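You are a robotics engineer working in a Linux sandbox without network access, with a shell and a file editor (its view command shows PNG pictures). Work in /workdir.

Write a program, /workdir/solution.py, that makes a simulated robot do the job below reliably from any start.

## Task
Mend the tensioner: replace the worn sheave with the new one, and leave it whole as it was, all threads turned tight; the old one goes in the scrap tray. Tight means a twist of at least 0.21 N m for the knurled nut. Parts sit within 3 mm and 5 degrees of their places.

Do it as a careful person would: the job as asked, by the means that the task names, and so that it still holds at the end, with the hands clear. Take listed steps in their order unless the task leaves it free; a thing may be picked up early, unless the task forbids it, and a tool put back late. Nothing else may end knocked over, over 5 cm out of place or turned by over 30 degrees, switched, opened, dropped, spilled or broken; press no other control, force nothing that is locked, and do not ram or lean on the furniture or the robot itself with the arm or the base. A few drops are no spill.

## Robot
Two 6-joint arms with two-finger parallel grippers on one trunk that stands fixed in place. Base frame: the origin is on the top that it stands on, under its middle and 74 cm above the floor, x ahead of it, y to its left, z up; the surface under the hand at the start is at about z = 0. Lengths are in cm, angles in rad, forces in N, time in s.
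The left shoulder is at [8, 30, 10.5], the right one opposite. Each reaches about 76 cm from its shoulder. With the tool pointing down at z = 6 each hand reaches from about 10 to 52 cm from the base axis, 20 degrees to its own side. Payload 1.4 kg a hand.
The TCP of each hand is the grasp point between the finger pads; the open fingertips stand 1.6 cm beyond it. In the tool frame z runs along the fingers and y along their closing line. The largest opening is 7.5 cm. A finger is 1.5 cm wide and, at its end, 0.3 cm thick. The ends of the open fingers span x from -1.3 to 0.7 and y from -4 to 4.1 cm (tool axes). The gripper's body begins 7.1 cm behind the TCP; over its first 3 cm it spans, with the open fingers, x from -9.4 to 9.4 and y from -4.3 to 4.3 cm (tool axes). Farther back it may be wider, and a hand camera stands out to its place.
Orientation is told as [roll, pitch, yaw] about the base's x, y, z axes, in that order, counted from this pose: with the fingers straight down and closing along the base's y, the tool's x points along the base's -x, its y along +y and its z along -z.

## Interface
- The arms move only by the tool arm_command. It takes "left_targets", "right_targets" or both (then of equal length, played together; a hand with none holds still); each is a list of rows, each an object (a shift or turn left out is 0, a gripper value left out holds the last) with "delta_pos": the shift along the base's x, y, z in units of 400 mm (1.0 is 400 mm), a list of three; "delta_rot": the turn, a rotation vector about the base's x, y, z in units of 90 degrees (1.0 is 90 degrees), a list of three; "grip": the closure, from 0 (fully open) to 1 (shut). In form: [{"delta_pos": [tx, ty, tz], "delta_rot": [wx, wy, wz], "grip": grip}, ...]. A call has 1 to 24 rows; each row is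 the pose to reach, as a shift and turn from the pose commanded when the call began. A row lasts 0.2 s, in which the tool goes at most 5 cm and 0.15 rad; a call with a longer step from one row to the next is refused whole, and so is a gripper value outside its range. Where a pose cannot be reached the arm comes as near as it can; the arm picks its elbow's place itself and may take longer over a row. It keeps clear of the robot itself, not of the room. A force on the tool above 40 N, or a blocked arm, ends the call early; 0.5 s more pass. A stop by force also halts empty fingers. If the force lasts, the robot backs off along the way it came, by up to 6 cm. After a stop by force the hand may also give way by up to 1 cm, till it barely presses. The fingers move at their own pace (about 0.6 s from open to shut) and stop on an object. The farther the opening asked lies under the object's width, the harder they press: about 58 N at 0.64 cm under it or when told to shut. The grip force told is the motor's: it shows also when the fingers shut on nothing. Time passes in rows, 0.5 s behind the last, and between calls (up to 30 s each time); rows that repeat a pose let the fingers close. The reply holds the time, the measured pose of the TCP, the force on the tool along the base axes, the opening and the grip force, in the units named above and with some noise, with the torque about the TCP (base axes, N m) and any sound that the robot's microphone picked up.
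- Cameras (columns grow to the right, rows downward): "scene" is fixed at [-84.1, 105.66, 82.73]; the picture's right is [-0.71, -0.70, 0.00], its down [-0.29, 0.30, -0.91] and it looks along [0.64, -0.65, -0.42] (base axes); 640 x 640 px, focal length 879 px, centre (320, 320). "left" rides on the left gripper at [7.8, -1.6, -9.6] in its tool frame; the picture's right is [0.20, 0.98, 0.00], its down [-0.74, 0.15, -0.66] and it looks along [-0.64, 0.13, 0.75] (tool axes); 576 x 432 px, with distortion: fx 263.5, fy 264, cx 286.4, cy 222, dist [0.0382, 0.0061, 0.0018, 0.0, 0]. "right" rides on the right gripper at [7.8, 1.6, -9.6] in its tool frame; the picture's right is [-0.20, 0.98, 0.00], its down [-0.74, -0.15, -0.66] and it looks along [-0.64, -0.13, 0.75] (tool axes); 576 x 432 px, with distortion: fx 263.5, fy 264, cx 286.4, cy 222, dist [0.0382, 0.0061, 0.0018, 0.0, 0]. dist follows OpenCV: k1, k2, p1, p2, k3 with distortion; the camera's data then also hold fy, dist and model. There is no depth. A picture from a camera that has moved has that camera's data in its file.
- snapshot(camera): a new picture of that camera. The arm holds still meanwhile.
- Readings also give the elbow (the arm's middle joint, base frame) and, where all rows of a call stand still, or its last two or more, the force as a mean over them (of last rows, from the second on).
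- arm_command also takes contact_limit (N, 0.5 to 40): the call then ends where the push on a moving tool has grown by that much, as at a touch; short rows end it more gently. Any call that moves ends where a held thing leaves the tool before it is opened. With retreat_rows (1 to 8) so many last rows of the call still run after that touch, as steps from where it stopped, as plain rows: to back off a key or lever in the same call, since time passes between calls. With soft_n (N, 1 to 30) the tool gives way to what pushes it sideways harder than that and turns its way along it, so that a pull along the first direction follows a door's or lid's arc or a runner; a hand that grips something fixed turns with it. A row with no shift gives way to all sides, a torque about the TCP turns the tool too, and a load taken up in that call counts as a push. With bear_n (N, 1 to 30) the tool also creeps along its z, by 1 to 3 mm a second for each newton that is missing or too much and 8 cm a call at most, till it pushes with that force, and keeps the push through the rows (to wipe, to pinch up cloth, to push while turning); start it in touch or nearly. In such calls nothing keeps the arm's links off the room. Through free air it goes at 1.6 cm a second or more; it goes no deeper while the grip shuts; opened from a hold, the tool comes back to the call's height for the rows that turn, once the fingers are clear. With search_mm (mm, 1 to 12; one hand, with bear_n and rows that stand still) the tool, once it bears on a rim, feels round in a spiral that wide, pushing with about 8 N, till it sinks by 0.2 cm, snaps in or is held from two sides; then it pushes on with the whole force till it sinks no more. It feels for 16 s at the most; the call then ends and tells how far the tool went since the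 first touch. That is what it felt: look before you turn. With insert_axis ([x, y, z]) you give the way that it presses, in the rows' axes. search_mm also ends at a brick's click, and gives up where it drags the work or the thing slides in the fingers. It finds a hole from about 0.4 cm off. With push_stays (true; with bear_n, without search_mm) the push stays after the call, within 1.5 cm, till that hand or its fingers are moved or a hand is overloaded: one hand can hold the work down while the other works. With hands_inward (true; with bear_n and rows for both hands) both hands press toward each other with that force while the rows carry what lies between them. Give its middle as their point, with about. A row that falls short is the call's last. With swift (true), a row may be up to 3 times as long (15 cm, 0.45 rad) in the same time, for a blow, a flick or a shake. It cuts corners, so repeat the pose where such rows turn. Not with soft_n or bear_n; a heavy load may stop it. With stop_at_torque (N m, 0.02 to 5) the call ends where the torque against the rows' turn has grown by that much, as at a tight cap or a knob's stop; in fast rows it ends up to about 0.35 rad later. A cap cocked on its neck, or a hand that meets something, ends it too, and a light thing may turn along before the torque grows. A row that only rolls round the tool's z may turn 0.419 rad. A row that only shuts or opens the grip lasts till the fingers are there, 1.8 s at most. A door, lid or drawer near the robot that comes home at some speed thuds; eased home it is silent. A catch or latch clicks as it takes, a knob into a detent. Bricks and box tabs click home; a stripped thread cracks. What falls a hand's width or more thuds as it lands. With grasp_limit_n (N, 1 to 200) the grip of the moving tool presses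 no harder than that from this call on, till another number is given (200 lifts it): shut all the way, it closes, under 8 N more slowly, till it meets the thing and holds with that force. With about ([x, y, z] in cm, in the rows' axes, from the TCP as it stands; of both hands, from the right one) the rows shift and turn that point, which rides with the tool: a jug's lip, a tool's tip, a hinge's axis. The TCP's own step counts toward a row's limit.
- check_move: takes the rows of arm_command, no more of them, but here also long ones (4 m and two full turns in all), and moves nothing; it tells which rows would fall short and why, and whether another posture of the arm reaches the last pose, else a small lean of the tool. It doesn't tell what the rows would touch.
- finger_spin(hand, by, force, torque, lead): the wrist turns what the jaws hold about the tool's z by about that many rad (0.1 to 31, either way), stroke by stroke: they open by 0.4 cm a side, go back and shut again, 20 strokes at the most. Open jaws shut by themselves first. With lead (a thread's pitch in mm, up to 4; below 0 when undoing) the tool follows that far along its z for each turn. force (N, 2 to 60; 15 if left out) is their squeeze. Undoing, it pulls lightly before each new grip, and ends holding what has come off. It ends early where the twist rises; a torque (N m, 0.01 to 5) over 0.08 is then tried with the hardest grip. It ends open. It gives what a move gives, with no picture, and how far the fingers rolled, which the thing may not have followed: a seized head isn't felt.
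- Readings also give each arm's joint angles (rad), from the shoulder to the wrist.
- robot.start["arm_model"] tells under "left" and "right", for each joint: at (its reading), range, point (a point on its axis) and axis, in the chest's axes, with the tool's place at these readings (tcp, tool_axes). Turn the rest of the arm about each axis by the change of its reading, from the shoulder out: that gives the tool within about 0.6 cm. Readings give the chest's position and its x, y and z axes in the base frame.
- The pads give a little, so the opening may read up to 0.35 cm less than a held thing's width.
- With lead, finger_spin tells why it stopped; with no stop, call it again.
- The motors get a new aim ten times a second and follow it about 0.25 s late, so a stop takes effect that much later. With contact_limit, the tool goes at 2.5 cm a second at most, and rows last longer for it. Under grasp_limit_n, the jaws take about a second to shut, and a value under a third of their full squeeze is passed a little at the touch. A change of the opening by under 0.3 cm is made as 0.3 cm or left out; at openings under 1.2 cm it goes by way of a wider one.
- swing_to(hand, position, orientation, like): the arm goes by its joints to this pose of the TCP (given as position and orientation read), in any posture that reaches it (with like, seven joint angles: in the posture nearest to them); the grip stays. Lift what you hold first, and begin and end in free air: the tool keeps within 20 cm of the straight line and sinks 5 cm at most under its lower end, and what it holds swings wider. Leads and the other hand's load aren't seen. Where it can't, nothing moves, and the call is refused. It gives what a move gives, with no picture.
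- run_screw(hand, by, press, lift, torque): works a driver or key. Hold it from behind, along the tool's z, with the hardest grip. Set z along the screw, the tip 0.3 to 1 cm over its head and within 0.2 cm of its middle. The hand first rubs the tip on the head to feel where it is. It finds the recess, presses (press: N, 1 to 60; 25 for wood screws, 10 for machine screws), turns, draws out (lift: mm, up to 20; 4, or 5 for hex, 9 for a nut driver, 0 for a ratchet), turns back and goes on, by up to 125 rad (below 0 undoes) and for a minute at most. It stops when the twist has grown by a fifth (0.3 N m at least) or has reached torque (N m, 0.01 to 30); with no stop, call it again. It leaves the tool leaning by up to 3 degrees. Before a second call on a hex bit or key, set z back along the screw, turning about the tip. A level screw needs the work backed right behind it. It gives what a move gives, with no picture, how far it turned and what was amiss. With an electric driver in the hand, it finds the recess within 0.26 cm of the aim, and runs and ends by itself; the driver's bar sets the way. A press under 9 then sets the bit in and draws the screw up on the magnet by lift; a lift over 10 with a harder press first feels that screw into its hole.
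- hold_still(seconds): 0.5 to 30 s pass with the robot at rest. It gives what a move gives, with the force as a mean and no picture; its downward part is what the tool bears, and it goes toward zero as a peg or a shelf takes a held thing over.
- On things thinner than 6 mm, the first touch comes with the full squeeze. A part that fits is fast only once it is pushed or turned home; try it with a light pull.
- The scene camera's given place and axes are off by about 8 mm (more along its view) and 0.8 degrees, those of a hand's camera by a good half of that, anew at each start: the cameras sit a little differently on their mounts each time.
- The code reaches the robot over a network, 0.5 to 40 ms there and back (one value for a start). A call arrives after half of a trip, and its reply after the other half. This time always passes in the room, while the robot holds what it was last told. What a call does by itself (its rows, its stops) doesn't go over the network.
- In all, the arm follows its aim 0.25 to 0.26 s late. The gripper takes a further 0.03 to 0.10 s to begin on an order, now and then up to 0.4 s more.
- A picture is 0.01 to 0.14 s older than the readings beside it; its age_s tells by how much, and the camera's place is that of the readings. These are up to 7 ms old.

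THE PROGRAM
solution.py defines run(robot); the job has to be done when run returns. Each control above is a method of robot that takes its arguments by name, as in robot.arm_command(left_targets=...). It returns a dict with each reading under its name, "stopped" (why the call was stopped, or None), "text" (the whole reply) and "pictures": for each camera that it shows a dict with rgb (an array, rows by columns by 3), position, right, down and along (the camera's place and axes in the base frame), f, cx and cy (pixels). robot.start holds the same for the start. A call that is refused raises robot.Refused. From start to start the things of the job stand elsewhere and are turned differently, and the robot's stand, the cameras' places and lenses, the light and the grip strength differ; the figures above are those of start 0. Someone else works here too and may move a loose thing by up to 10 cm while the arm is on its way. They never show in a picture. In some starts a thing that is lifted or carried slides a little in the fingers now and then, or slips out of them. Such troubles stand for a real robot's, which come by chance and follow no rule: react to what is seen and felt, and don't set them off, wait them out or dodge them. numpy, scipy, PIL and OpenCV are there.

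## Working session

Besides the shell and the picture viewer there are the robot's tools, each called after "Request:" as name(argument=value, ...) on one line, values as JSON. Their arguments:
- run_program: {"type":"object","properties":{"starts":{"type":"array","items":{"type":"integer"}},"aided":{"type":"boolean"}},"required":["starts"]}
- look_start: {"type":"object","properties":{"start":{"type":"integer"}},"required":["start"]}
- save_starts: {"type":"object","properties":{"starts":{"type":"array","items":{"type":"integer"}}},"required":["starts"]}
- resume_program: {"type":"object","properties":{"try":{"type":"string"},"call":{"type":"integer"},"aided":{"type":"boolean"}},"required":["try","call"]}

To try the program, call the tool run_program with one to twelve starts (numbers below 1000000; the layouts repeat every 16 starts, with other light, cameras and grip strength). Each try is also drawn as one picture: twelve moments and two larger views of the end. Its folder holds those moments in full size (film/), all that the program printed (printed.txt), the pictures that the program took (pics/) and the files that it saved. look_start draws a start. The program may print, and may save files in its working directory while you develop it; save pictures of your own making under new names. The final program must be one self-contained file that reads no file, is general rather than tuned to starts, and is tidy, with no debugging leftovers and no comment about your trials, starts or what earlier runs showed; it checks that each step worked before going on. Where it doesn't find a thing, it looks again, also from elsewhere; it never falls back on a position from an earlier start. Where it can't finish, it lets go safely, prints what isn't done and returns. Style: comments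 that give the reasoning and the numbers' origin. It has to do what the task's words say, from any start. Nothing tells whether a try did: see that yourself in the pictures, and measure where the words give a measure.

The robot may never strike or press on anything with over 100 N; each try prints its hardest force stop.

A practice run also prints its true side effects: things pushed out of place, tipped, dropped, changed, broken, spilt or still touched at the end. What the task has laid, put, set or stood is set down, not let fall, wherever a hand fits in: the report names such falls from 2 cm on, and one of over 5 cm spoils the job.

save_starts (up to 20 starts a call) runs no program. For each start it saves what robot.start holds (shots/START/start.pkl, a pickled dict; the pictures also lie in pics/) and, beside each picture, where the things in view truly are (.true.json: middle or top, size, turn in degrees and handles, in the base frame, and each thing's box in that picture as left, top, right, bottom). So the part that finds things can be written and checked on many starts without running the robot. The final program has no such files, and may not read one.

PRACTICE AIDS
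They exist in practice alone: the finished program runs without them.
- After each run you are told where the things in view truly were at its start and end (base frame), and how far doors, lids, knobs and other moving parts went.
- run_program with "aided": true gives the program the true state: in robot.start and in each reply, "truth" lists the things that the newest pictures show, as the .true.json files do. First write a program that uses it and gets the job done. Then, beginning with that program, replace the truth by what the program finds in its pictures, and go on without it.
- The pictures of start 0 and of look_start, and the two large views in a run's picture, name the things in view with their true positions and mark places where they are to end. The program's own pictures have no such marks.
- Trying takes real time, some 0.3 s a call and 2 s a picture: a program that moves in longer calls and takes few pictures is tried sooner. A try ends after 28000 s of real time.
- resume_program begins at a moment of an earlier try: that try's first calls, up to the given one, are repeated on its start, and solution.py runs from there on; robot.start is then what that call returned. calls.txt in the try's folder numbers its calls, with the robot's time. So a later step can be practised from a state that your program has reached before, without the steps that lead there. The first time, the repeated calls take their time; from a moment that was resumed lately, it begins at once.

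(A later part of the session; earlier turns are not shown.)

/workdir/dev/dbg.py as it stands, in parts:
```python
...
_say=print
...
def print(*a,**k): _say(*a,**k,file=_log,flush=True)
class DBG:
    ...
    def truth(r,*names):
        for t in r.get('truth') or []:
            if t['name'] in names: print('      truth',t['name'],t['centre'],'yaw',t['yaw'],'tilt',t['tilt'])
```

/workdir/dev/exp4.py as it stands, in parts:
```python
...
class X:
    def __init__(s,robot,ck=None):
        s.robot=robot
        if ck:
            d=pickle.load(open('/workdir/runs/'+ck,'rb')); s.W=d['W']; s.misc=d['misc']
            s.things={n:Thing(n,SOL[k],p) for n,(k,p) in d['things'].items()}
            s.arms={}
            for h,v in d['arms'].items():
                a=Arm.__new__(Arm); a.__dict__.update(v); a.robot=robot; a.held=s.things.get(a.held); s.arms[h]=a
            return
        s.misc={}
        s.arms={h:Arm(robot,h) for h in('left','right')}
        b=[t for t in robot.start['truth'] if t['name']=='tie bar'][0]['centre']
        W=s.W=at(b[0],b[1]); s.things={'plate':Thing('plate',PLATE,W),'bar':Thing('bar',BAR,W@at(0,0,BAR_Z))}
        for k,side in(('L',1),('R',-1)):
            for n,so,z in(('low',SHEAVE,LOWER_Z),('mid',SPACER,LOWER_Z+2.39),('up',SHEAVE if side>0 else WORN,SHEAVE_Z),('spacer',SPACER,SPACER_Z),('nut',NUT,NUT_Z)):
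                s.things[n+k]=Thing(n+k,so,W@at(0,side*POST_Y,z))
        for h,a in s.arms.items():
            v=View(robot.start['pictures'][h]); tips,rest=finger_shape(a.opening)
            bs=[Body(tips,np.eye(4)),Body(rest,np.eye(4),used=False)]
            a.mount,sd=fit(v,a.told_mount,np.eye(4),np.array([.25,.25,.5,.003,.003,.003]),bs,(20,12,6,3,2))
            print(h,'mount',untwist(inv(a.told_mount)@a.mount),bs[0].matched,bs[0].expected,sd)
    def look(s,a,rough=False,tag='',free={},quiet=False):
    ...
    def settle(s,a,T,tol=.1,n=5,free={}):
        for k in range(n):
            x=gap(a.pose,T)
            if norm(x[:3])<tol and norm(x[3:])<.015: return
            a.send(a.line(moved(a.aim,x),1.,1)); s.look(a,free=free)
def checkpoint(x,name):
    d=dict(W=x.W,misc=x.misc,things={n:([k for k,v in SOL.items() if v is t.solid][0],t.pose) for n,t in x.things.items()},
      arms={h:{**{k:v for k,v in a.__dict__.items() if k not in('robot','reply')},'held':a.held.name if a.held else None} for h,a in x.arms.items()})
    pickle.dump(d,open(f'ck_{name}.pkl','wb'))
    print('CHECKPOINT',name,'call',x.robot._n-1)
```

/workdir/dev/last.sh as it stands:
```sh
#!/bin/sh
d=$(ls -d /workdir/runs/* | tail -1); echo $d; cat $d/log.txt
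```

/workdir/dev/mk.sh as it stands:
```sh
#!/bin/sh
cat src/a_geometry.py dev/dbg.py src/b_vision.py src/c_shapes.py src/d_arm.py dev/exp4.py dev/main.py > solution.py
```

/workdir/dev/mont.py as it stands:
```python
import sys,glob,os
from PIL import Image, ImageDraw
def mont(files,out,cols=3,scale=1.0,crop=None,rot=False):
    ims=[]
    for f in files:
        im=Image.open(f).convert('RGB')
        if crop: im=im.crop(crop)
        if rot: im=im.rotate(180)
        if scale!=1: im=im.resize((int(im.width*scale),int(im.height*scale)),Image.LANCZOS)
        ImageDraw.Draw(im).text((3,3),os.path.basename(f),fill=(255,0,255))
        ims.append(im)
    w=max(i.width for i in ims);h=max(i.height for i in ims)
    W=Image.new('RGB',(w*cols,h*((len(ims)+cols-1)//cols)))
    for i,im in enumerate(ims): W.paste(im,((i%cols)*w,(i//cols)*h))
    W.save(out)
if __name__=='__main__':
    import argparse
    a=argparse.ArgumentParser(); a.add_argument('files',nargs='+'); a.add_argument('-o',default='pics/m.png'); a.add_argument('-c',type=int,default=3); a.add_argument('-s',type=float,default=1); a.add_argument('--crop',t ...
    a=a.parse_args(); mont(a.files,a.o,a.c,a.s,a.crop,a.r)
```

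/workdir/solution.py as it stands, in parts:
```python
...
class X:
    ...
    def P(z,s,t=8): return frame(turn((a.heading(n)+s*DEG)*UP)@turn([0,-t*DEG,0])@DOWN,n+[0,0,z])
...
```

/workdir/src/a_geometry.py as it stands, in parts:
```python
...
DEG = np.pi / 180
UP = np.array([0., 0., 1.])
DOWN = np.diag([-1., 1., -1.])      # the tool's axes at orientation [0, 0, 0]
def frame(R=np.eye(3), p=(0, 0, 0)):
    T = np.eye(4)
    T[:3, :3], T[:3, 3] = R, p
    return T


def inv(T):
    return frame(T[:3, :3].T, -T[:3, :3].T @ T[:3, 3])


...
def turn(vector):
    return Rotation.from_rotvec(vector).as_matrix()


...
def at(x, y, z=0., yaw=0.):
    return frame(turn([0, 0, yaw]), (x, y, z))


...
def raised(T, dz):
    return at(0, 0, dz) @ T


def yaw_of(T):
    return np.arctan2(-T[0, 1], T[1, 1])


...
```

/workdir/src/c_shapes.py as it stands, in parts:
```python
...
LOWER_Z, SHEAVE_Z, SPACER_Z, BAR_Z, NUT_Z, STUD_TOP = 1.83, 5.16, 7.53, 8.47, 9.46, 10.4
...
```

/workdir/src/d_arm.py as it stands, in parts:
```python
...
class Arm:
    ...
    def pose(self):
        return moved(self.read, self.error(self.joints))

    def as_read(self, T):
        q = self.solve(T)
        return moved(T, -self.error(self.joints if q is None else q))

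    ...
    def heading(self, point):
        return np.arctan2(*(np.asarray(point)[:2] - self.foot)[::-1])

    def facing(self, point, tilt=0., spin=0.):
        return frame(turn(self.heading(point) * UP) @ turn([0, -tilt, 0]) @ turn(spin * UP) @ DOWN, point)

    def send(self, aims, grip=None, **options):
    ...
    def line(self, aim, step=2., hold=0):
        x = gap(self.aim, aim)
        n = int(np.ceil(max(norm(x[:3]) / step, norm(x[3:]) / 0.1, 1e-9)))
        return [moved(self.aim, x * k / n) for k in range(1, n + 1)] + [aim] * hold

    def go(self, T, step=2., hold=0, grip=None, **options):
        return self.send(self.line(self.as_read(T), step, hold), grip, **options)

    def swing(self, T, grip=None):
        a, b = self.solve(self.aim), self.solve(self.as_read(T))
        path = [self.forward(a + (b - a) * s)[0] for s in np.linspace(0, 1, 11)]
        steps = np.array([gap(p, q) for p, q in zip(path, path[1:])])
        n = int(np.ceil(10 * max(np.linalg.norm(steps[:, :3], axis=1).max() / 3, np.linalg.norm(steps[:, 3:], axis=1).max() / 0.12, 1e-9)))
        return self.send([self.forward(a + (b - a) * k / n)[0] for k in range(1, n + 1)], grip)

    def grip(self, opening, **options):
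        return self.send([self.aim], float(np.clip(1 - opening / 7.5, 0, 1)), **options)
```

Request:
resume_program(try="011_start0", call=69, aided=true)

```text
start 0: the program ran to its end; ended at 194 s after 61 calls; force stops 0; side effects: sb nut1 is still touched; picture: runs/012_start0/film.png
truly, at the start (base frame, cm): sheave middle [25.5, 10.5, 3.0], turned -90.0 degrees; sheave middle [25.5, -0.5, 3.0], turned -90.0 degrees; sheave middle [25.5, 10.5, 6.3], turned -90.0 degrees; shaft spacer middle [25.5, 10.5, 8.0], turned -90.0 degrees; sheave middle [23.2, 32.9, 1.2], turned 83.0 degrees; shaft spacer middle [25.5, -0.5, 8.0], turned -90.0 degrees; tie bar middle [25.5, 5.0, 9.0], turned -90.0 degrees; knurled nut middle [25.5, 10.5, 10.2], turned -90.0 degrees; knurled nut middle [25.5, -0.5, 10.2], turned -90.0 degrees; worn sheave middle [25.5, -0.5, 6.3], turned -90.0 degrees; scrap top [21.2, -21.8, 0.4], turned -73.0 degrees; scrap tray middle [21.2, -21.8, 1.6], turned -73.0 degrees; repair clipboard middle [58.0, -43.0, 0.6], turned -99.0 degrees; tensioner leaflet middle [53.3, 1.0, 13.3], turned -78.0 degrees
truly, at the end (base frame, cm): sheave middle [25.5, 10.5, 3.0], turned -90.0 degrees; sheave middle [25.5, -0.5, 3.0], turned -90.0 degrees; sheave middle [25.5, 10.5, 6.3], turned -90.0 degrees; shaft spacer middle [25.5, 10.5, 8.0], turned -90.0 degrees; sheave middle [23.2, 32.9, 1.2], turned 83.0 degrees; shaft spacer middle [25.5, -0.5, 8.0], turned -90.0 degrees; tie bar middle [25.5, 5.0, 9.0], turned -90.0 degrees; knurled nut middle [25.5, 10.5, 10.2], turned -90.0 degrees; knurled nut middle [25.5, -0.4, 11.4], turned -42.0 degrees; worn sheave middle [25.5, -0.5, 6.3], turned -90.0 degrees; scrap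 top [21.2, -21.8, 0.4], turned -73.0 degrees; scrap tray middle [21.2, -21.8, 1.6], turned -73.0 degrees; tensioner leaflet middle [53.3, 1.0, 13.3], turned -78.0 degrees
```

```bash
cd /workdir; dev/last.sh | grep -v '10.5, 10.2' | cut -c1-200 | tail -62
```

```text
   [29] t=139.9 r pos [25.62 -0.72 11.6 ] lag [ 0.07 -0.2  -0.84] [-1.   0.1 -0.3] F [-2.2 -4.   0.7] w 2.88 58.0   
  look 7 [30]  pos [25.62 -0.61 11.65] tilt [-6.1   4.85] surprise [ 0.03  0.03 -0.01] [0.08 0.04 0.05] sd [0.01 0.01 0.01] 400 432 {'nutR': (48, 56)}
[25.52 -0.52  9.99]
      truth knurled nut [25.5, -0.5, 10.7] yaw 49.0 tilt 0
   [31] t=140.8 r pos [25.66 -0.66 11.56] lag [ 0.12 -0.15 -0.28] [-0.7  0.  -0.3] F [1.7 4.5 3.2] w 2.88 57.9   
   [32] t=141.7 r pos [25.7  -0.66 11.56] lag [ 0.15 -0.15 -0.28] [-0.7  0.1  0. ] F [0.9 2.2 1.9] w 4.37 0.0   
   [33] t=146.2 r pos [25.57 -0.25 11.68] lag [ 0.07  0.22 -0.21] [0.2 0.3 0.3] F [-2.1 -1.3 -2.3] w 4.37 0.0   
CHECKPOINT spin9 call 32
   [34] t=147.7 r pos [25.48 -0.43 11.67] lag [-0.02  0.04 -0.21] [-0.1  0.3  0.1] F [1.5 3.1 0.8] w 2.69 58.0   
   [35] t=152.2 r pos [25.65 -0.69 11.73] lag [ 0.11 -0.17 -0.17] [-0.6 -0.1 -0.8] F [2.8 4.9 0.6] w 2.69 58.1   
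[-0.06, -0.14, -0.09]
  look 8 [36]  pos [25.58 -0.58 11.79] tilt [-5.81  5.11] surprise [-0.06 -0.   -0.03] [-0.08  0.01  0.02] sd [0.01 0.01 0.01] 385 415 {'nutR': (42, 47)}
[25.53 -0.53 10.06]
      truth knurled nut [25.5, -0.5, 10.8] yaw -157.0 tilt 0
   [37] t=153.7 r pos [25.58 -0.71 11.7 ] lag [ 0.04 -0.19 -0.8 ] [-0.9  0.1 -0.1] F [-2.3 -3.6 -2.2] w 2.69 58.0   
  look 9 [38]  pos [25.58 -0.58 11.78] tilt [-5.98  4.9 ] surprise [-0.01  0.03  0.03] [ 0.11 -0.05  0.06] sd [0.01 0.01 0.01] 390 422 {'nutR': (41, 47)}
[25.54 -0.54 10.08]
      truth knurled nut [25.5, -0.5, 10.8] yaw -156.0 tilt 0
   [39] t=154.5 r pos [25.61 -0.65 11.69] lag [ 0.07 -0.13 -0.21] [-0.8 -0.  -0.2] F [1.5 1.3 0.8] w 2.69 58.0   
   [40] t=155.4 r pos [25.62 -0.66 11.7 ] lag [ 0.08 -0.14 -0.2 ] [-0.8 -0.  -0.2] F [0.7 2.  1.4] w 4.39 0.1   
   [41] t=160.0 r pos [25.55 -0.28 11.72] lag [ 0.04  0.19 -0.23] [0.1 0.2 0.2] F [-0.6 -0.2 -1. ] w 4.39 0.0   
CHECKPOINT spin10 call 40
   [42] t=161.4 r pos [25.49 -0.45 11.77] lag [-0.02  0.02 -0.18] [-0.1  0.3  0.2] F [1.4 2.4 0.1] w 2.88 58.2   
   [43] t=166.0 r pos [25.62 -0.65 11.79] lag [ 0.08 -0.13 -0.2 ] [-0.3  0.1 -0.7] F [2.5 5.5 3.7] w 2.88 57.9   
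[-0.08, -0.22, -0.09]
  look 10 [44]  pos [25.54 -0.55 11.86] tilt [-6.    5.32] surprise [-0.09  0.01  0.03] [-0.12  0.   -0.  ] sd [0.01 0.01 0.01] 394 423 {'nutR': (54, 59)}
[25.53 -0.53 10.1 ]
      truth knurled nut [25.5, -0.5, 10.9] yaw 3.0 tilt 0
   [45] t=167.4 r pos [25.5  -0.64 11.84] lag [-0.05 -0.13 -0.75] [-0.8  0.3 -0.5] F [-2.6 -3.7 -0.8] w 2.88 58.1   
  look 11 [46]  pos [25.55 -0.55 11.87] tilt [-6.22  5.01] surprise [ 0.04  0.01 -0.03] [0.11 0.01 0.12] sd [0.01 0.01 0.01] 390 421 {'nutR': (51, 59)}
[25.53 -0.53 10.11]
      truth knurled nut [25.5, -0.5, 10.9] yaw 3.0 tilt 0
   [47] t=168.3 r pos [25.6  -0.64 11.8 ] lag [ 0.06 -0.13 -0.2 ] [-0.5  0.1 -0.4] F [3.4 7.2 3.8] w 2.88 58.4   
   [48] t=169.2 r pos [25.49 -0.59 11.8 ] lag [-0.05 -0.08 -0.19] [-0.5  0.  -0.3] F [ 0.8  0.7 -1.2] w 4.37 0.0   
   [49] t=173.8 r pos [25.5  -0.27 11.81] lag [-0.    0.2  -0.22] [-0.2  0.4  0.3] F [4.5 6.8 3.3] w 4.37 0.0   
CHECKPOINT spin11 call 48
   [50] t=174.7 r pos [25.44 -0.41 11.81] lag [-0.07  0.06 -0.22] [-0.1  0.5  0.1] F [-0.2 -0.7  1.1] w 2.71 58.1   
   [51] t=179.3 r pos [25.46 -0.55 11.84] lag [-0.08 -0.04 -0.19] [-0.4  0.  -0.3] F [3.4 4.6 3.6] w 2.69 57.8   
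[-0.18, -0.04, -0.12]
  look 12 [52]  pos [25.55 -0.56 11.9 ] tilt [-6.08  5.26] surprise [ 0.1  -0.1   0.01] [-0.09  0.06 -0.31] sd [0.01 0.01 0.01] 381 413 {'nutR': (41, 45)}
[25.53 -0.54 10.17]
      truth knurled nut [25.5, -0.5, 10.9] yaw 159.0 tilt 0
   [53] t=180.7 r pos [25.55 -0.69 11.86] lag [ 0.01 -0.17 -0.75] [-0.8  0.3 -0.7] F [-2.2 -4.  -5.6] w 2.69 57.6   
  look 13 [54]  pos [25.55 -0.56 11.91] tilt [-6.23  5.04] surprise [ 0.01  0.03 -0.01] [ 0.12 -0.02  0.09] sd [0.01 0.01 0.01] 380 411 {'nutR': (40, 45)}
[25.53 -0.55 10.18]
      truth knurled nut [25.5, -0.5, 10.9] yaw 159.0 tilt 0
   [55] t=181.6 r pos [25.61 -0.63 11.81] lag [ 0.07 -0.12 -0.21] [-0.7  0.2 -0.6] F [1.4 2.  1.6] w 2.69 58.2   
   [56] t=182.5 r pos [25.58 -0.62 11.83] lag [ 0.04 -0.11 -0.19] [-0.7  0.2 -0.5] F [ 0.9  0.3 -0.6] w 4.39 0.2   
   [57] t=187.0 r pos [25.54 -0.2  11.83] lag [ 0.04  0.27 -0.23] [0.1 0.4 0.5] F [1.  2.1 1. ] w 4.39 0.1   
CHECKPOINT spin12 call 56
   [58] t=188.0 r pos [25.46 -0.45 11.79] lag [-0.04  0.02 -0.26] [-0.4  0.5  0.2] F [1.1 2.9 1.2] w 2.88 57.6   
   [59] t=192.5 r pos [25.66 -0.68 11.84] lag [ 0.12 -0.17 -0.26] [-0.6 -0.2 -0.5] F [3.5 1.2 1.9] w 2.88 58.2   
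[0.07, 0.02, -0.09]
  look 14 [60]  pos [25.64 -0.61 11.91] tilt [-5.91  5.14] surprise [ 0.01 -0.04  0.02] [-0.03  0.03 -0.09] sd [0.01 0.01 0.01] 393 426 {'nutR': (47, 57)}
[25.55 -0.53 10.26]
      truth knurled nut [25.5, -0.5, 11.0] yaw -42.0 tilt 1
   [61] t=194.0 r pos [25.7  -0.66 12.32] lag [ 0.16 -0.15 -0.37] [-0.4 -0.  -0.6] F [ 0.2 -1.8 -1.9] w 2.88 58.1   
  look 15 [62]  pos [25.68 -0.55 12.37] tilt [-5.81  5.35] surprise [-0.01  0.04 -0.03] [-0.01 -0.04  0.1 ] sd [0.01 0.01 0.01] 372 415 {'nutR': (37, 57)}
[25.58 -0.48 10.72]
      truth knurled nut [25.5, -0.4, 11.4] yaw -42.0 tilt 1
OFF
CHECKPOINT off call 61
```

```bash
cd /workdir; cat >> dev/exp4.py <<'EOF'
INH=np.array([.2,.2,.2,.04,.04,.04])
def hold(x,a,name):
    t=x.things[name]; t.pose=inv(a.pose)@t.pose; a.held=t
def letgo(x,a):
    t=a.held; P=a.pose@t.pose; t.pose=at(P[0,3],P[1,3],P[2,3],yaw_of(P)); a.held=None
def hand(a,p,yaw,t): return frame(turn(yaw*UP)@turn([0,-t*DEG,0])@DOWN,p)
def show(x,a,name,*tn):
    t=x.things[name]; P=a.pose@t.pose if t is a.held else t.pose
    print('      est',name,P[:3,3],'axis',np.degrees(P[:2,2]),'yaw',np.degrees(yaw_of(P)).round(1),'inhand',t.pose[:3,3] if t is a.held else ''); DBG.truth(x.snap,*tn)
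EOF
cat > dev/main.py <<'EOF'
def run(robot):
    x=X(robot,'012_start0/ck_off.pkl'); a=x.arms['right']
    hold(x,a,'nutR')
    a.go(raised(a.pose,2.5),step=.7); x.look(a,free={'nutR':INH}); show(x,a,'nutR','knurled nut')
    checkpoint(x,'lifted')
    p=np.array([15,-6,0.])
    a.swing(a.facing(p+[0,0,14],8*DEG)); x.look(a,free={'nutR':INH}); 
    a.go(a.facing(p+[0,0,3.2],8*DEG)); x.look(a,free={'nutR':INH}); show(x,a,'nutR','knurled nut')
    a.go(a.facing(p+[0,0,1.],8*DEG),step=.3,contact_limit=4); x.look(a,free={'nutR':INH}); show(x,a,'nutR','knurled nut')
    a.grip(4.4); letgo(x,a); a.go(raised(a.pose,5)); x.look(a,free={'nutR':np.array([.3,.3,.3,1e-3,1e-3,1e-3])}); show(x,a,'nutR','knurled nut')
    a.go(a.facing(p+[0,0,15],10*DEG))
    n=(x.W@at(0,-5.5,NUT_Z))[:3,3]
    a.swing(a.facing(n+[0,0,4],10*DEG)); x.look(a)
    a.go(a.facing(n+[-1,-2,3],25*DEG)); x.look(a)
    a.go(a.facing(n+[0,0,6],10*DEG)); 
    checkpoint(x,'parked')
EOF
sh dev/mk.sh
```

```text
(no output)
```

Request:
resume_program(try="012_start0", call=61, aided=true)

```text
start 0: the program ran to its end; ended at 97 s after 17 calls; force stops 0; side effects: none; picture: runs/013_start0/film.png
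truly, at the start (base frame, cm): sheave middle [25.5, 10.5, 3.0], turned -90.0 degrees; sheave middle [25.5, -0.5, 3.0], turned -90.0 degrees; sheave middle [25.5, 10.5, 6.3], turned -90.0 degrees; shaft spacer middle [25.5, 10.5, 8.0], turned -90.0 degrees; sheave middle [23.2, 32.9, 1.2], turned 83.0 degrees; shaft spacer middle [25.5, -0.5, 8.0], turned -90.0 degrees; tie bar middle [25.5, 5.0, 9.0], turned -90.0 degrees; knurled nut middle [25.5, 10.5, 10.2], turned -90.0 degrees; knurled nut middle [25.5, -0.5, 10.2], turned -90.0 degrees; worn sheave middle [25.5, -0.5, 6.3], turned -90.0 degrees; scrap top [21.2, -21.8, 0.4], turned -73.0 degrees; scrap tray middle [21.2, -21.8, 1.6], turned -73.0 degrees; repair clipboard middle [58.0, -43.0, 0.6], turned -99.0 degrees; tensioner leaflet middle [53.3, 1.0, 13.3], turned -78.0 degrees
truly, at the end (base frame, cm): sheave middle [25.5, 10.5, 3.0], turned -90.0 degrees; sheave middle [25.5, -0.5, 3.0], turned -90.0 degrees; sheave middle [25.5, 10.5, 6.3], turned -90.0 degrees; shaft spacer middle [25.5, 10.5, 8.0], turned -90.0 degrees; sheave middle [23.2, 32.9, 1.2], turned 83.0 degrees; shaft spacer middle [25.5, -0.5, 8.0], turned -90.0 degrees; tie bar middle [25.5, 5.0, 9.0], turned -90.0 degrees; knurled nut middle [25.5, 10.5, 10.2], turned -90.0 degrees; knurled nut middle [25.5, -0.5, 10.5], turned -21.0 degrees; worn sheave middle [25.5, -0.5, 6.3], turned -90.0 degrees; scrap top [21.2, -21.8, 0.4], turned -73.0 degrees; scrap tray middle [21.2, -21.8, 1.6], turned -73.0 degrees; tensioner leaflet middle [53.3, 1.0, 13.3], turned -78.0 degrees; sheave grease tin middle [63.0, 50.0, 3.8], turned -131.0 degrees
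```

```bash
cd /workdir; dev/last.sh | grep -v '10.5, 10.2' | cut -c1-260 | tail -62; d=$(ls -d runs/* | tail -1); wc -l $d/calls.txt; tail -3 $d/calls.txt; python dev/mont.py $d/fit/* -o pics/m.png -c 4 -s 0.4
```

```text
/workdir/runs/013_start0
   [2] t=81.5 r pos [25.67 -0.66 13.53] lag [ 0.35  0.31 -1.47] [  -1.5   -5.4 -160.1] F [-3.6 -4.2 -5.2] w 4.39 0.0   
  look 0 [3]  pos [25.61 -0.58 13.56] tilt [ 7.23 -3.04] surprise [-0.06  0.07 -0.02] [ 0.23 -0.23  0.09] sd [0.01 0.02 0.01] 277 376 {'nutR': (2, 65)}
      est nutR [25.68 -0.46 11.83] axis [ 1.02 -0.83] yaw -159.9 inhand [0.22 0.13 1.71]
      truth knurled nut [25.5, -0.5, 10.5] yaw -21.0 tilt 0
CHECKPOINT lifted call 2
   [4] t=83.4 r pos [20.6  -3.44 13.61] lag [ 6.07  2.31 -0.55] [  -0.9   -5.8 -125.3] F [-0.3 -1.5 -1.6] w 4.39 0.2   ['right hand out of reach, approached as far as the arm can: row 6 (row 6: joint 4, 6 at its end (1 is at the shoulder); short by 1.5 cm and 
  look 1 [5]  pos [20.58 -3.35 13.84] tilt [ 4.87 -7.92] surprise [0.02 0.08 0.18] [ 0.05  0.04 -0.19] sd [0.03 0.02 0.02] 209 309 {'nutR': (0, 67)}
   [6] t=88.4 r pos [14.98 -5.97  3.4 ] lag [-0.01  0.04  0.21] [-0.5 -0.5 -0.4] F [ 0.6 -2.   0.2] w 4.39 0.0   
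  look 2 [7]  pos [14.97 -5.75  3.41] tilt [3.43 7.12] surprise [-0.02  0.17 -0.02] [ 0.01 -0.22 -0.08] sd [0.02 0.02 0.04] 167 265 {'nutR': (0, 67)}
      est nutR [14.88 -5.69  1.68] axis [0.02 1.31] yaw -67.1 inhand [0.22 0.13 1.71]
      truth knurled nut [25.5, -0.5, 10.5] yaw -21.0 tilt 0
   [8] t=89.8 r pos [14.98 -5.92  2.92] lag [0.03 0.08 1.92] [-0.4 -0.5 -0.4] F [ 1.7  6.7 -0.2] w 4.39 0.0 {'contact_limit': 4} stopped in row 4 (right hand): the force on the tool changed by as much as was asked; the commanded pose now lies on the row's line
  look 3 [9]  pos [14.89 -5.82  2.93] tilt [3.41 7.16] surprise [-0.14  0.05 -0.02] [-0.12 -0.13 -0.  ] sd [0.03 0.02 0.04] 149 249 {'nutR': (0, 67)}
      est nutR [14.79 -5.76  1.21] axis [0.01 1.27] yaw -66.9 inhand [0.22 0.13 1.71]
      truth knurled nut [25.5, -0.5, 10.5] yaw -21.0 tilt 0
   [10] t=90.6 r pos [14.79 -5.9   2.87] lag [-0.05 -0.03 -0.02] [-0.2  0.1  0. ] F [-1.   0.5 -0.4] w 4.39 0.0   
   [11] t=91.8 r pos [14.79 -5.97  7.75] lag [ 0.   -0.06 -0.12] [-0.1  0.1  0.1] F [-1.1 -1.1 -1.9] w 4.39 0.1   
  look 4 [12]  pos [14.8  -5.88  7.79] tilt [2.77 7.  ] surprise [0.01 0.05 0.01] [0.06 0.24 0.43] sd [0.02 0.02 0.04] 216 315 {'nutR': (0, 52)}
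      est nutR [14.69 -5.85  1.15] axis [0. 0.] yaw -67.0 inhand 
      truth knurled nut [25.5, -0.5, 10.5] yaw -21.0 tilt 0
   [13] t=93.2 r pos [15.02 -5.94 14.84] lag [ 0.02  0.08 -0.15] [-0.3  0.4  0.1] F [-1.2 -0.6 -2.6] w 4.39 0.1   
   [14] t=94.7 r pos [25.26 -0.46 13.67] lag [-0.22  0.05  0.22] [-0.1  0.4  0.4] F [-4.7 -5.3 -3.7] w 4.39 0.0   
  look 5 [15]  pos [25.29 -0.44 13.76] tilt [5.13 8.48] surprise [ 0.02 -0.    0.02] [-0.04 -0.22 -0.18] sd [0.01 0.01 0.01] 353 392 {}
   [16] t=96.0 r pos [24.44 -2.35 12.47] lag [-0.06  0.16  0.03] [-0.1  0.3  0.3] F [3.  3.7 2.3] w 4.39 0.1   
  look 6 [17]  pos [24.49 -2.34 12.44] tilt [12.56 20.2 ] surprise [ 0.03 -0.03 -0.09] [-0.17  0.42  0.12] sd [0.01 0.01 0.01] 353 407 {}
   [18] t=97.2 r pos [25.4  -0.52 15.65] lag [-0.09 -0.01  0.2 ] [0.4 0.3 0.1] F [-6.1 -9.  -6.6] w 4.39 0.0   
CHECKPOINT parked call 17
78 runs/013_start0/calls.txt
76 96.0 s arm_command
77 96.0 s snapshot
78 97.2 s arm_command
```

```bash
cd /workdir; python - <<'EOF'
s=open('dev/exp4.py').read()
s=s.replace("s.misc=d['misc']","s.misc=d['misc']; s.base=d.get('call',0)").replace("s.misc={}","s.misc={}; s.base=0")
s=s.replace("d=dict(W=x.W,","d=dict(call=x.base+x.robot._n-1,W=x.W,").replace("'call',x.robot._n-1)","'call',d['call']); _say('CHECKPOINT',name,d['call'])")
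open('dev/exp4.py','w').write(s)
import pickle
d=pickle.load(open('runs/012_start0/ck_off.pkl','rb')); d['call']=130; pickle.dump(d,open('runs/012_start0/ck_off.pkl','wb'))
s=open('dev/main.py').read()
s=s.replace("a.go(a.facing(p+[0,0,1.],8*DEG),step=.3,contact_limit=4)","a.go(a.facing(p+[0,0,1.2],8*DEG),step=.3,hold=1)")
open('dev/main.py','w').write(s)
EOF
sh dev/mk.sh; tail -1 runs/012_start0/calls.txt
```

```text
130 194.0 s snapshot
```

Request:
resume_program(try="012_start0", call=130, aided=true)

```text
start 0: the program ran to its end; ended at 210 s after 17 calls; force stops 0; side effects: none; picture: runs/014_start0/film.png
truly, at the start (base frame, cm): sheave middle [25.5, 10.5, 3.0], turned -90.0 degrees; sheave middle [25.5, -0.5, 3.0], turned -90.0 degrees; sheave middle [25.5, 10.5, 6.3], turned -90.0 degrees; shaft spacer middle [25.5, 10.5, 8.0], turned -90.0 degrees; sheave middle [23.2, 32.9, 1.2], turned 83.0 degrees; shaft spacer middle [25.5, -0.5, 8.0], turned -90.0 degrees; tie bar middle [25.5, 5.0, 9.0], turned -90.0 degrees; knurled nut middle [25.5, 10.5, 10.2], turned -90.0 degrees; knurled nut middle [25.5, -0.5, 10.2], turned -90.0 degrees; worn sheave middle [25.5, -0.5, 6.3], turned -90.0 degrees; scrap top [21.2, -21.8, 0.4], turned -73.0 degrees; scrap tray middle [21.2, -21.8, 1.6], turned -73.0 degrees; repair clipboard middle [58.0, -43.0, 0.6], turned -99.0 degrees; tensioner leaflet middle [53.3, 1.0, 13.3], turned -78.0 degrees
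truly, at the end (base frame, cm): sheave middle [25.5, 10.5, 3.0], turned -90.0 degrees; sheave middle [25.5, -0.5, 3.0], turned -90.0 degrees; sheave middle [25.5, 10.5, 6.3], turned -90.0 degrees; shaft spacer middle [25.5, 10.5, 8.0], turned -90.0 degrees; sheave middle [23.2, 32.9, 1.2], turned 83.0 degrees; shaft spacer middle [25.5, -0.5, 8.0], turned -90.0 degrees; tie bar middle [25.5, 5.0, 9.0], turned -90.0 degrees; knurled nut middle [25.5, 10.5, 10.2], turned -90.0 degrees; knurled nut middle [15.0, -5.7, 0.7], turned -108.0 degrees; worn sheave middle [25.5, -0.5, 6.3], turned -90.0 degrees; scrap top [21.2, -21.8, 0.4], turned -73.0 degrees; scrap tray middle [21.2, -21.8, 1.6], turned -73.0 degrees; tensioner leaflet middle [53.3, 1.0, 13.3], turned -78.0 degrees; sheave grease tin middle [63.0, 50.0, 3.8], turned -131.0 degrees
CHECKPOINT lifted 132
CHECKPOINT parked 147
```

```bash
cd /workdir; dev/last.sh | grep -v '10.5, 10.2' | cut -c1-260 | tail -62; d=$(ls -d runs/* | tail -1); python dev/mont.py $d/fit/* -o pics/m.png -c 4 -s 0.4
```

```text
/workdir/runs/014_start0
   [2] t=195.3 r pos [25.7  -0.66 14.78] lag [-0.02 -0.1  -0.06] [ 0.  -0.4  0.1] F [-2.8 -5.8 -4.7] w 2.88 58.1   
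  look 0 [3]  pos [25.67 -0.5  14.87] tilt [-5.61  5.59] surprise [-0.04  0.02  0.04] [ 0.02 -0.02  0.12] sd [0.01 0.01 0.01] 369 405 {'nutR': (45, 58)}
      est nutR [25.55 -0.37 13.17] axis [-0.85  1.  ] yaw 0.2 inhand [ 0.06 -0.01  1.7 ]
      truth knurled nut [25.5, -0.3, 13.9] yaw -42.0 tilt 1
CHECKPOINT lifted call 132
   [4] t=198.0 r pos [15.05 -5.99 13.83] lag [ 0.05  0.02 -0.17] [-0.2  0.4  0.1] F [2.7 3.8 1.4] w 2.88 57.2   
  look 1 [5]  pos [14.93 -5.64 13.99] tilt [2.38 7.46] surprise [-0.14  0.29  0.09] [ 0.02 -0.04 -0.1 ] sd [0.03 0.04 0.04] 257 289 {'nutR': (41, 54)}
   [6] t=199.8 r pos [14.96 -5.92  3.25] lag [-0.04  0.09  0.05] [ 0.3  0.1 -0.1] F [-0.5 -0.3  1.4] w 2.88 57.9   
  look 2 [7]  pos [14.81 -5.87  3.39] tilt [2.51 7.99] surprise [-0.16  0.01  0.1 ] [0.05 0.   0.18] sd [0.04 0.02 0.06] 179 224 {'nutR': (43, 54)}
      est nutR [14.9  -5.67  1.66] axis [0.54 0.48] yaw -66.4 inhand [ 0.04 -0.03  1.74]
      truth knurled nut [14.9, -5.6, 2.4] yaw -108.0 tilt 2
   [8] t=202.3 r pos [14.83 -5.94  1.66] lag [-0.17  0.08  0.46] [0.2 0.2 0.2] F [-1.   1.3  5.2] w 2.88 57.9   
  look 3 [9]  pos [14.74 -5.87  1.77] tilt [2.99 4.05] surprise [-0.13  0.02  0.08] [-3.94 -0.46 -0.13] sd [0.08 0.04 0.1 ] 156 189 {'nutR': (54, 56)}
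      est nutR [14.83 -5.82  0.07] axis [0.45 4.64] yaw -66.6 inhand [ 0.07 -0.02  1.7 ]
      truth knurled nut [15.0, -5.7, 0.7] yaw -108.0 tilt 1
   [10] t=203.3 r pos [14.29 -5.71  1.77] lag [-0.58  0.28  0.5 ] [0.7 1.1 0.1] F [-3.2 -0.1  4.8] w 4.37 0.1   
   [11] t=204.5 r pos [14.36 -5.91  6.54] lag [ 0.08 -0.16 -0.28] [-0.3  0.3 -0.3] F [-3.2 -6.1 -2.5] w 4.37 0.1   
  look 4 [12]  pos [14.61 -5.89  6.36] tilt [1.62 7.64] surprise [ 0.25 -0.02 -0.22] [3.52 0.36 0.06] sd [0.02 0.02 0.04] 257 306 {'nutR': (51, 52)}
      est nutR [14.97 -5.63 -0.08] axis [0. 0.] yaw -66.7 inhand 
      truth knurled nut [15.0, -5.7, 0.7] yaw -108.0 tilt 0
   [13] t=206.1 r pos [14.75 -5.94 14.82] lag [-0.26  0.03 -0.15] [-0.3  0.6 -0.1] F [-1.5 -2.5 -4.1] w 4.37 0.1   
   [14] t=207.7 r pos [25.37 -0.56 13.36] lag [-0.13 -0.09 -0.07] [-0.   0.2 -0. ] F [-3.8 -3.  -4.3] w 4.37 0.0   
  look 5 [15]  pos [25.25 -0.43 13.51] tilt [5.02 7.76] surprise [-0.14  0.09  0.08] [-0.87  0.11  0.05] sd [0.01 0.01 0.01] 386 400 {}
   [16] t=208.9 r pos [24.38 -2.39 12.33] lag [-0.1   0.12 -0.13] [-0.3 -0.1  0.2] F [4.3 4.3 2.6] w 4.37 0.1   
  look 6 [17]  pos [24.72 -2.25 12.44] tilt [13.47 20.91] surprise [0.31 0.11 0.05] [ 0.85 -0.    0.02] sd [0.01 0.01 0.01] 379 413 {}
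   [18] t=210.2 r pos [25.64 -0.61 15.34] lag [ 0.14 -0.09 -0.1 ] [ 0.2 -0.1 -0. ] F [ -5.4 -10.4  -6.7] w 4.37 0.0   
CHECKPOINT parked call 147
```

```bash
cd /workdir; d=runs/014_start0; python dev/mont.py $d/fit/000* $d/fit/003* $d/fit/005* $d/fit/006* -o pics/m.png -c 2 -s 0.7
```

```text
(no output)
```

View /workdir/pics/m.png

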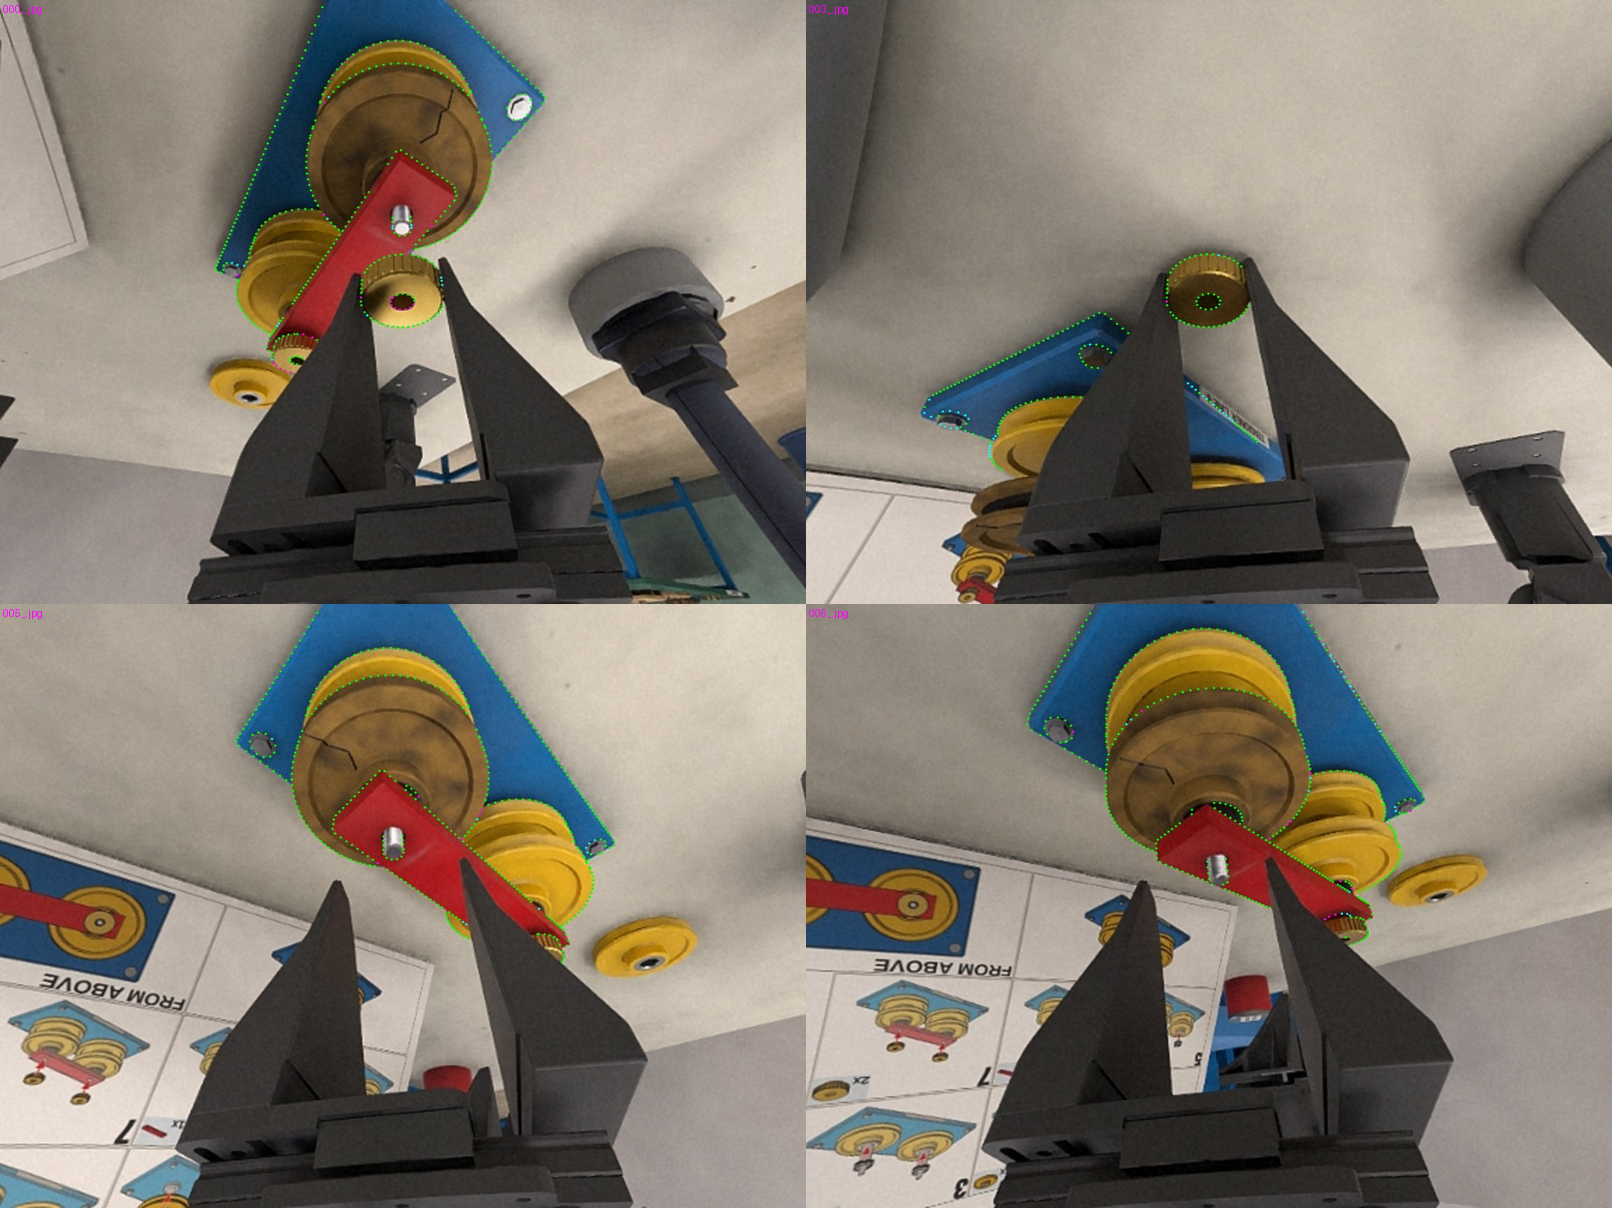

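```bash
cd /workdir; cat > dev/main.py <<'EOF'
def run(robot):
    x=X(robot,'014_start0/ck_lifted.pkl'); a=x.arms['right']
    n=(x.W@at(0,-5.5,NUT_Z))[:3,3]; t=x.things['nutR']
    # nut frame with the hand's yaw
    G=inv(t.pose); y0=yaw_of(a.pose)-yaw_of(a.pose@t.pose)
    def P(z,s): return at(n[0],n[1],n[2]+z,a.heading(n)+s*DEG-y0)@G
    fr={'nutR':INH/3}
    a.go(P(1.4,80),step=.7); x.look(a,free=fr); G=inv(t.pose); x.settle(a,P(1.4,80),tol=.06,free=fr); show(x,a,'nutR','knurled nut')
    checkpoint(x,'above')
    a.send(a.line(raised(a.aim,-1.1),.2,1)); x.look(a,free=fr); show(x,a,'nutR','knurled nut')
    h=.3
    a.send([a.as_read(P(h,s)) for s in np.arange(72,-81,-8)]); x.look(a,free=fr); show(x,a,'nutR','knurled nut')
    letgo(x,a); t.pose=at(n[0],n[1],t.pose[2,3])
    def P(z,s,t=8): return frame(turn((a.heading(n)+s*DEG)*UP)@turn([0,-t*DEG,0])@DOWN,n+[0,0,z])
    fr={'nutR':np.array([.05,.05,.3,1e-2,1e-2,1e-4])}
    for k in range(5):
        h=t.pose[2,3]-n[2]
        a.go(P(1.85+h,-80)); a.grip(4.4); x.look(a,free=fr); show(x,a,'nutR','knurled nut')
        a.send([a.as_read(P(1.95+h,s)) for s in np.arange(-72,81,8)])
        a.grip(0)
        a.send([a.as_read(P(1.6+h,s)) for s in np.arange(72,-81,-8)]); print(a.reply['right_ft_torque'])
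        x.look(a,free=fr); show(x,a,'nutR','knurled nut')
    checkpoint(x,'on')
EOF
sh dev/mk.sh
```

```text
(no output)
```

Request:
resume_program(try="014_start0", call=132, aided=true)

```text
start 0: the program ran to its end; ended at 267 s after 49 calls; force stops 0; side effects: sb nut1 is still touched; picture: runs/015_start0/film.png
truly, at the start (base frame, cm): sheave middle [25.5, 10.5, 3.0], turned -90.0 degrees; sheave middle [25.5, -0.5, 3.0], turned -90.0 degrees; sheave middle [25.5, 10.5, 6.3], turned -90.0 degrees; shaft spacer middle [25.5, 10.5, 8.0], turned -90.0 degrees; sheave middle [23.2, 32.9, 1.2], turned 83.0 degrees; shaft spacer middle [25.5, -0.5, 8.0], turned -90.0 degrees; tie bar middle [25.5, 5.0, 9.0], turned -90.0 degrees; knurled nut middle [25.5, 10.5, 10.2], turned -90.0 degrees; knurled nut middle [25.5, -0.5, 10.2], turned -90.0 degrees; worn sheave middle [25.5, -0.5, 6.3], turned -90.0 degrees; scrap top [21.2, -21.8, 0.4], turned -73.0 degrees; scrap tray middle [21.2, -21.8, 1.6], turned -73.0 degrees; repair clipboard middle [58.0, -43.0, 0.6], turned -99.0 degrees; tensioner leaflet middle [53.3, 1.0, 13.3], turned -78.0 degrees
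truly, at the end (base frame, cm): sheave middle [25.5, 10.5, 3.0], turned -90.0 degrees; sheave middle [25.5, -0.5, 3.0], turned -90.0 degrees; sheave middle [25.5, 10.5, 6.3], turned -90.0 degrees; shaft spacer middle [25.5, 10.5, 8.0], turned -90.0 degrees; sheave middle [23.2, 32.9, 1.2], turned 83.0 degrees; shaft spacer middle [25.5, -0.5, 8.0], turned -90.0 degrees; tie bar middle [25.5, 5.0, 9.0], turned -90.0 degrees; knurled nut middle [25.5, 10.5, 10.2], turned -90.0 degrees; knurled nut middle [25.5, -0.5, 10.6], turned 90.0 degrees; worn sheave middle [25.5, -0.5, 6.3], turned -90.0 degrees; scrap top [21.2, -21.8, 0.4], turned -73.0 degrees; scrap tray middle [21.2, -21.8, 1.6], turned -73.0 degrees; tensioner leaflet middle [53.3, 1.0, 13.3], turned -78.0 degrees
CHECKPOINT above 142
CHECKPOINT on 181
```

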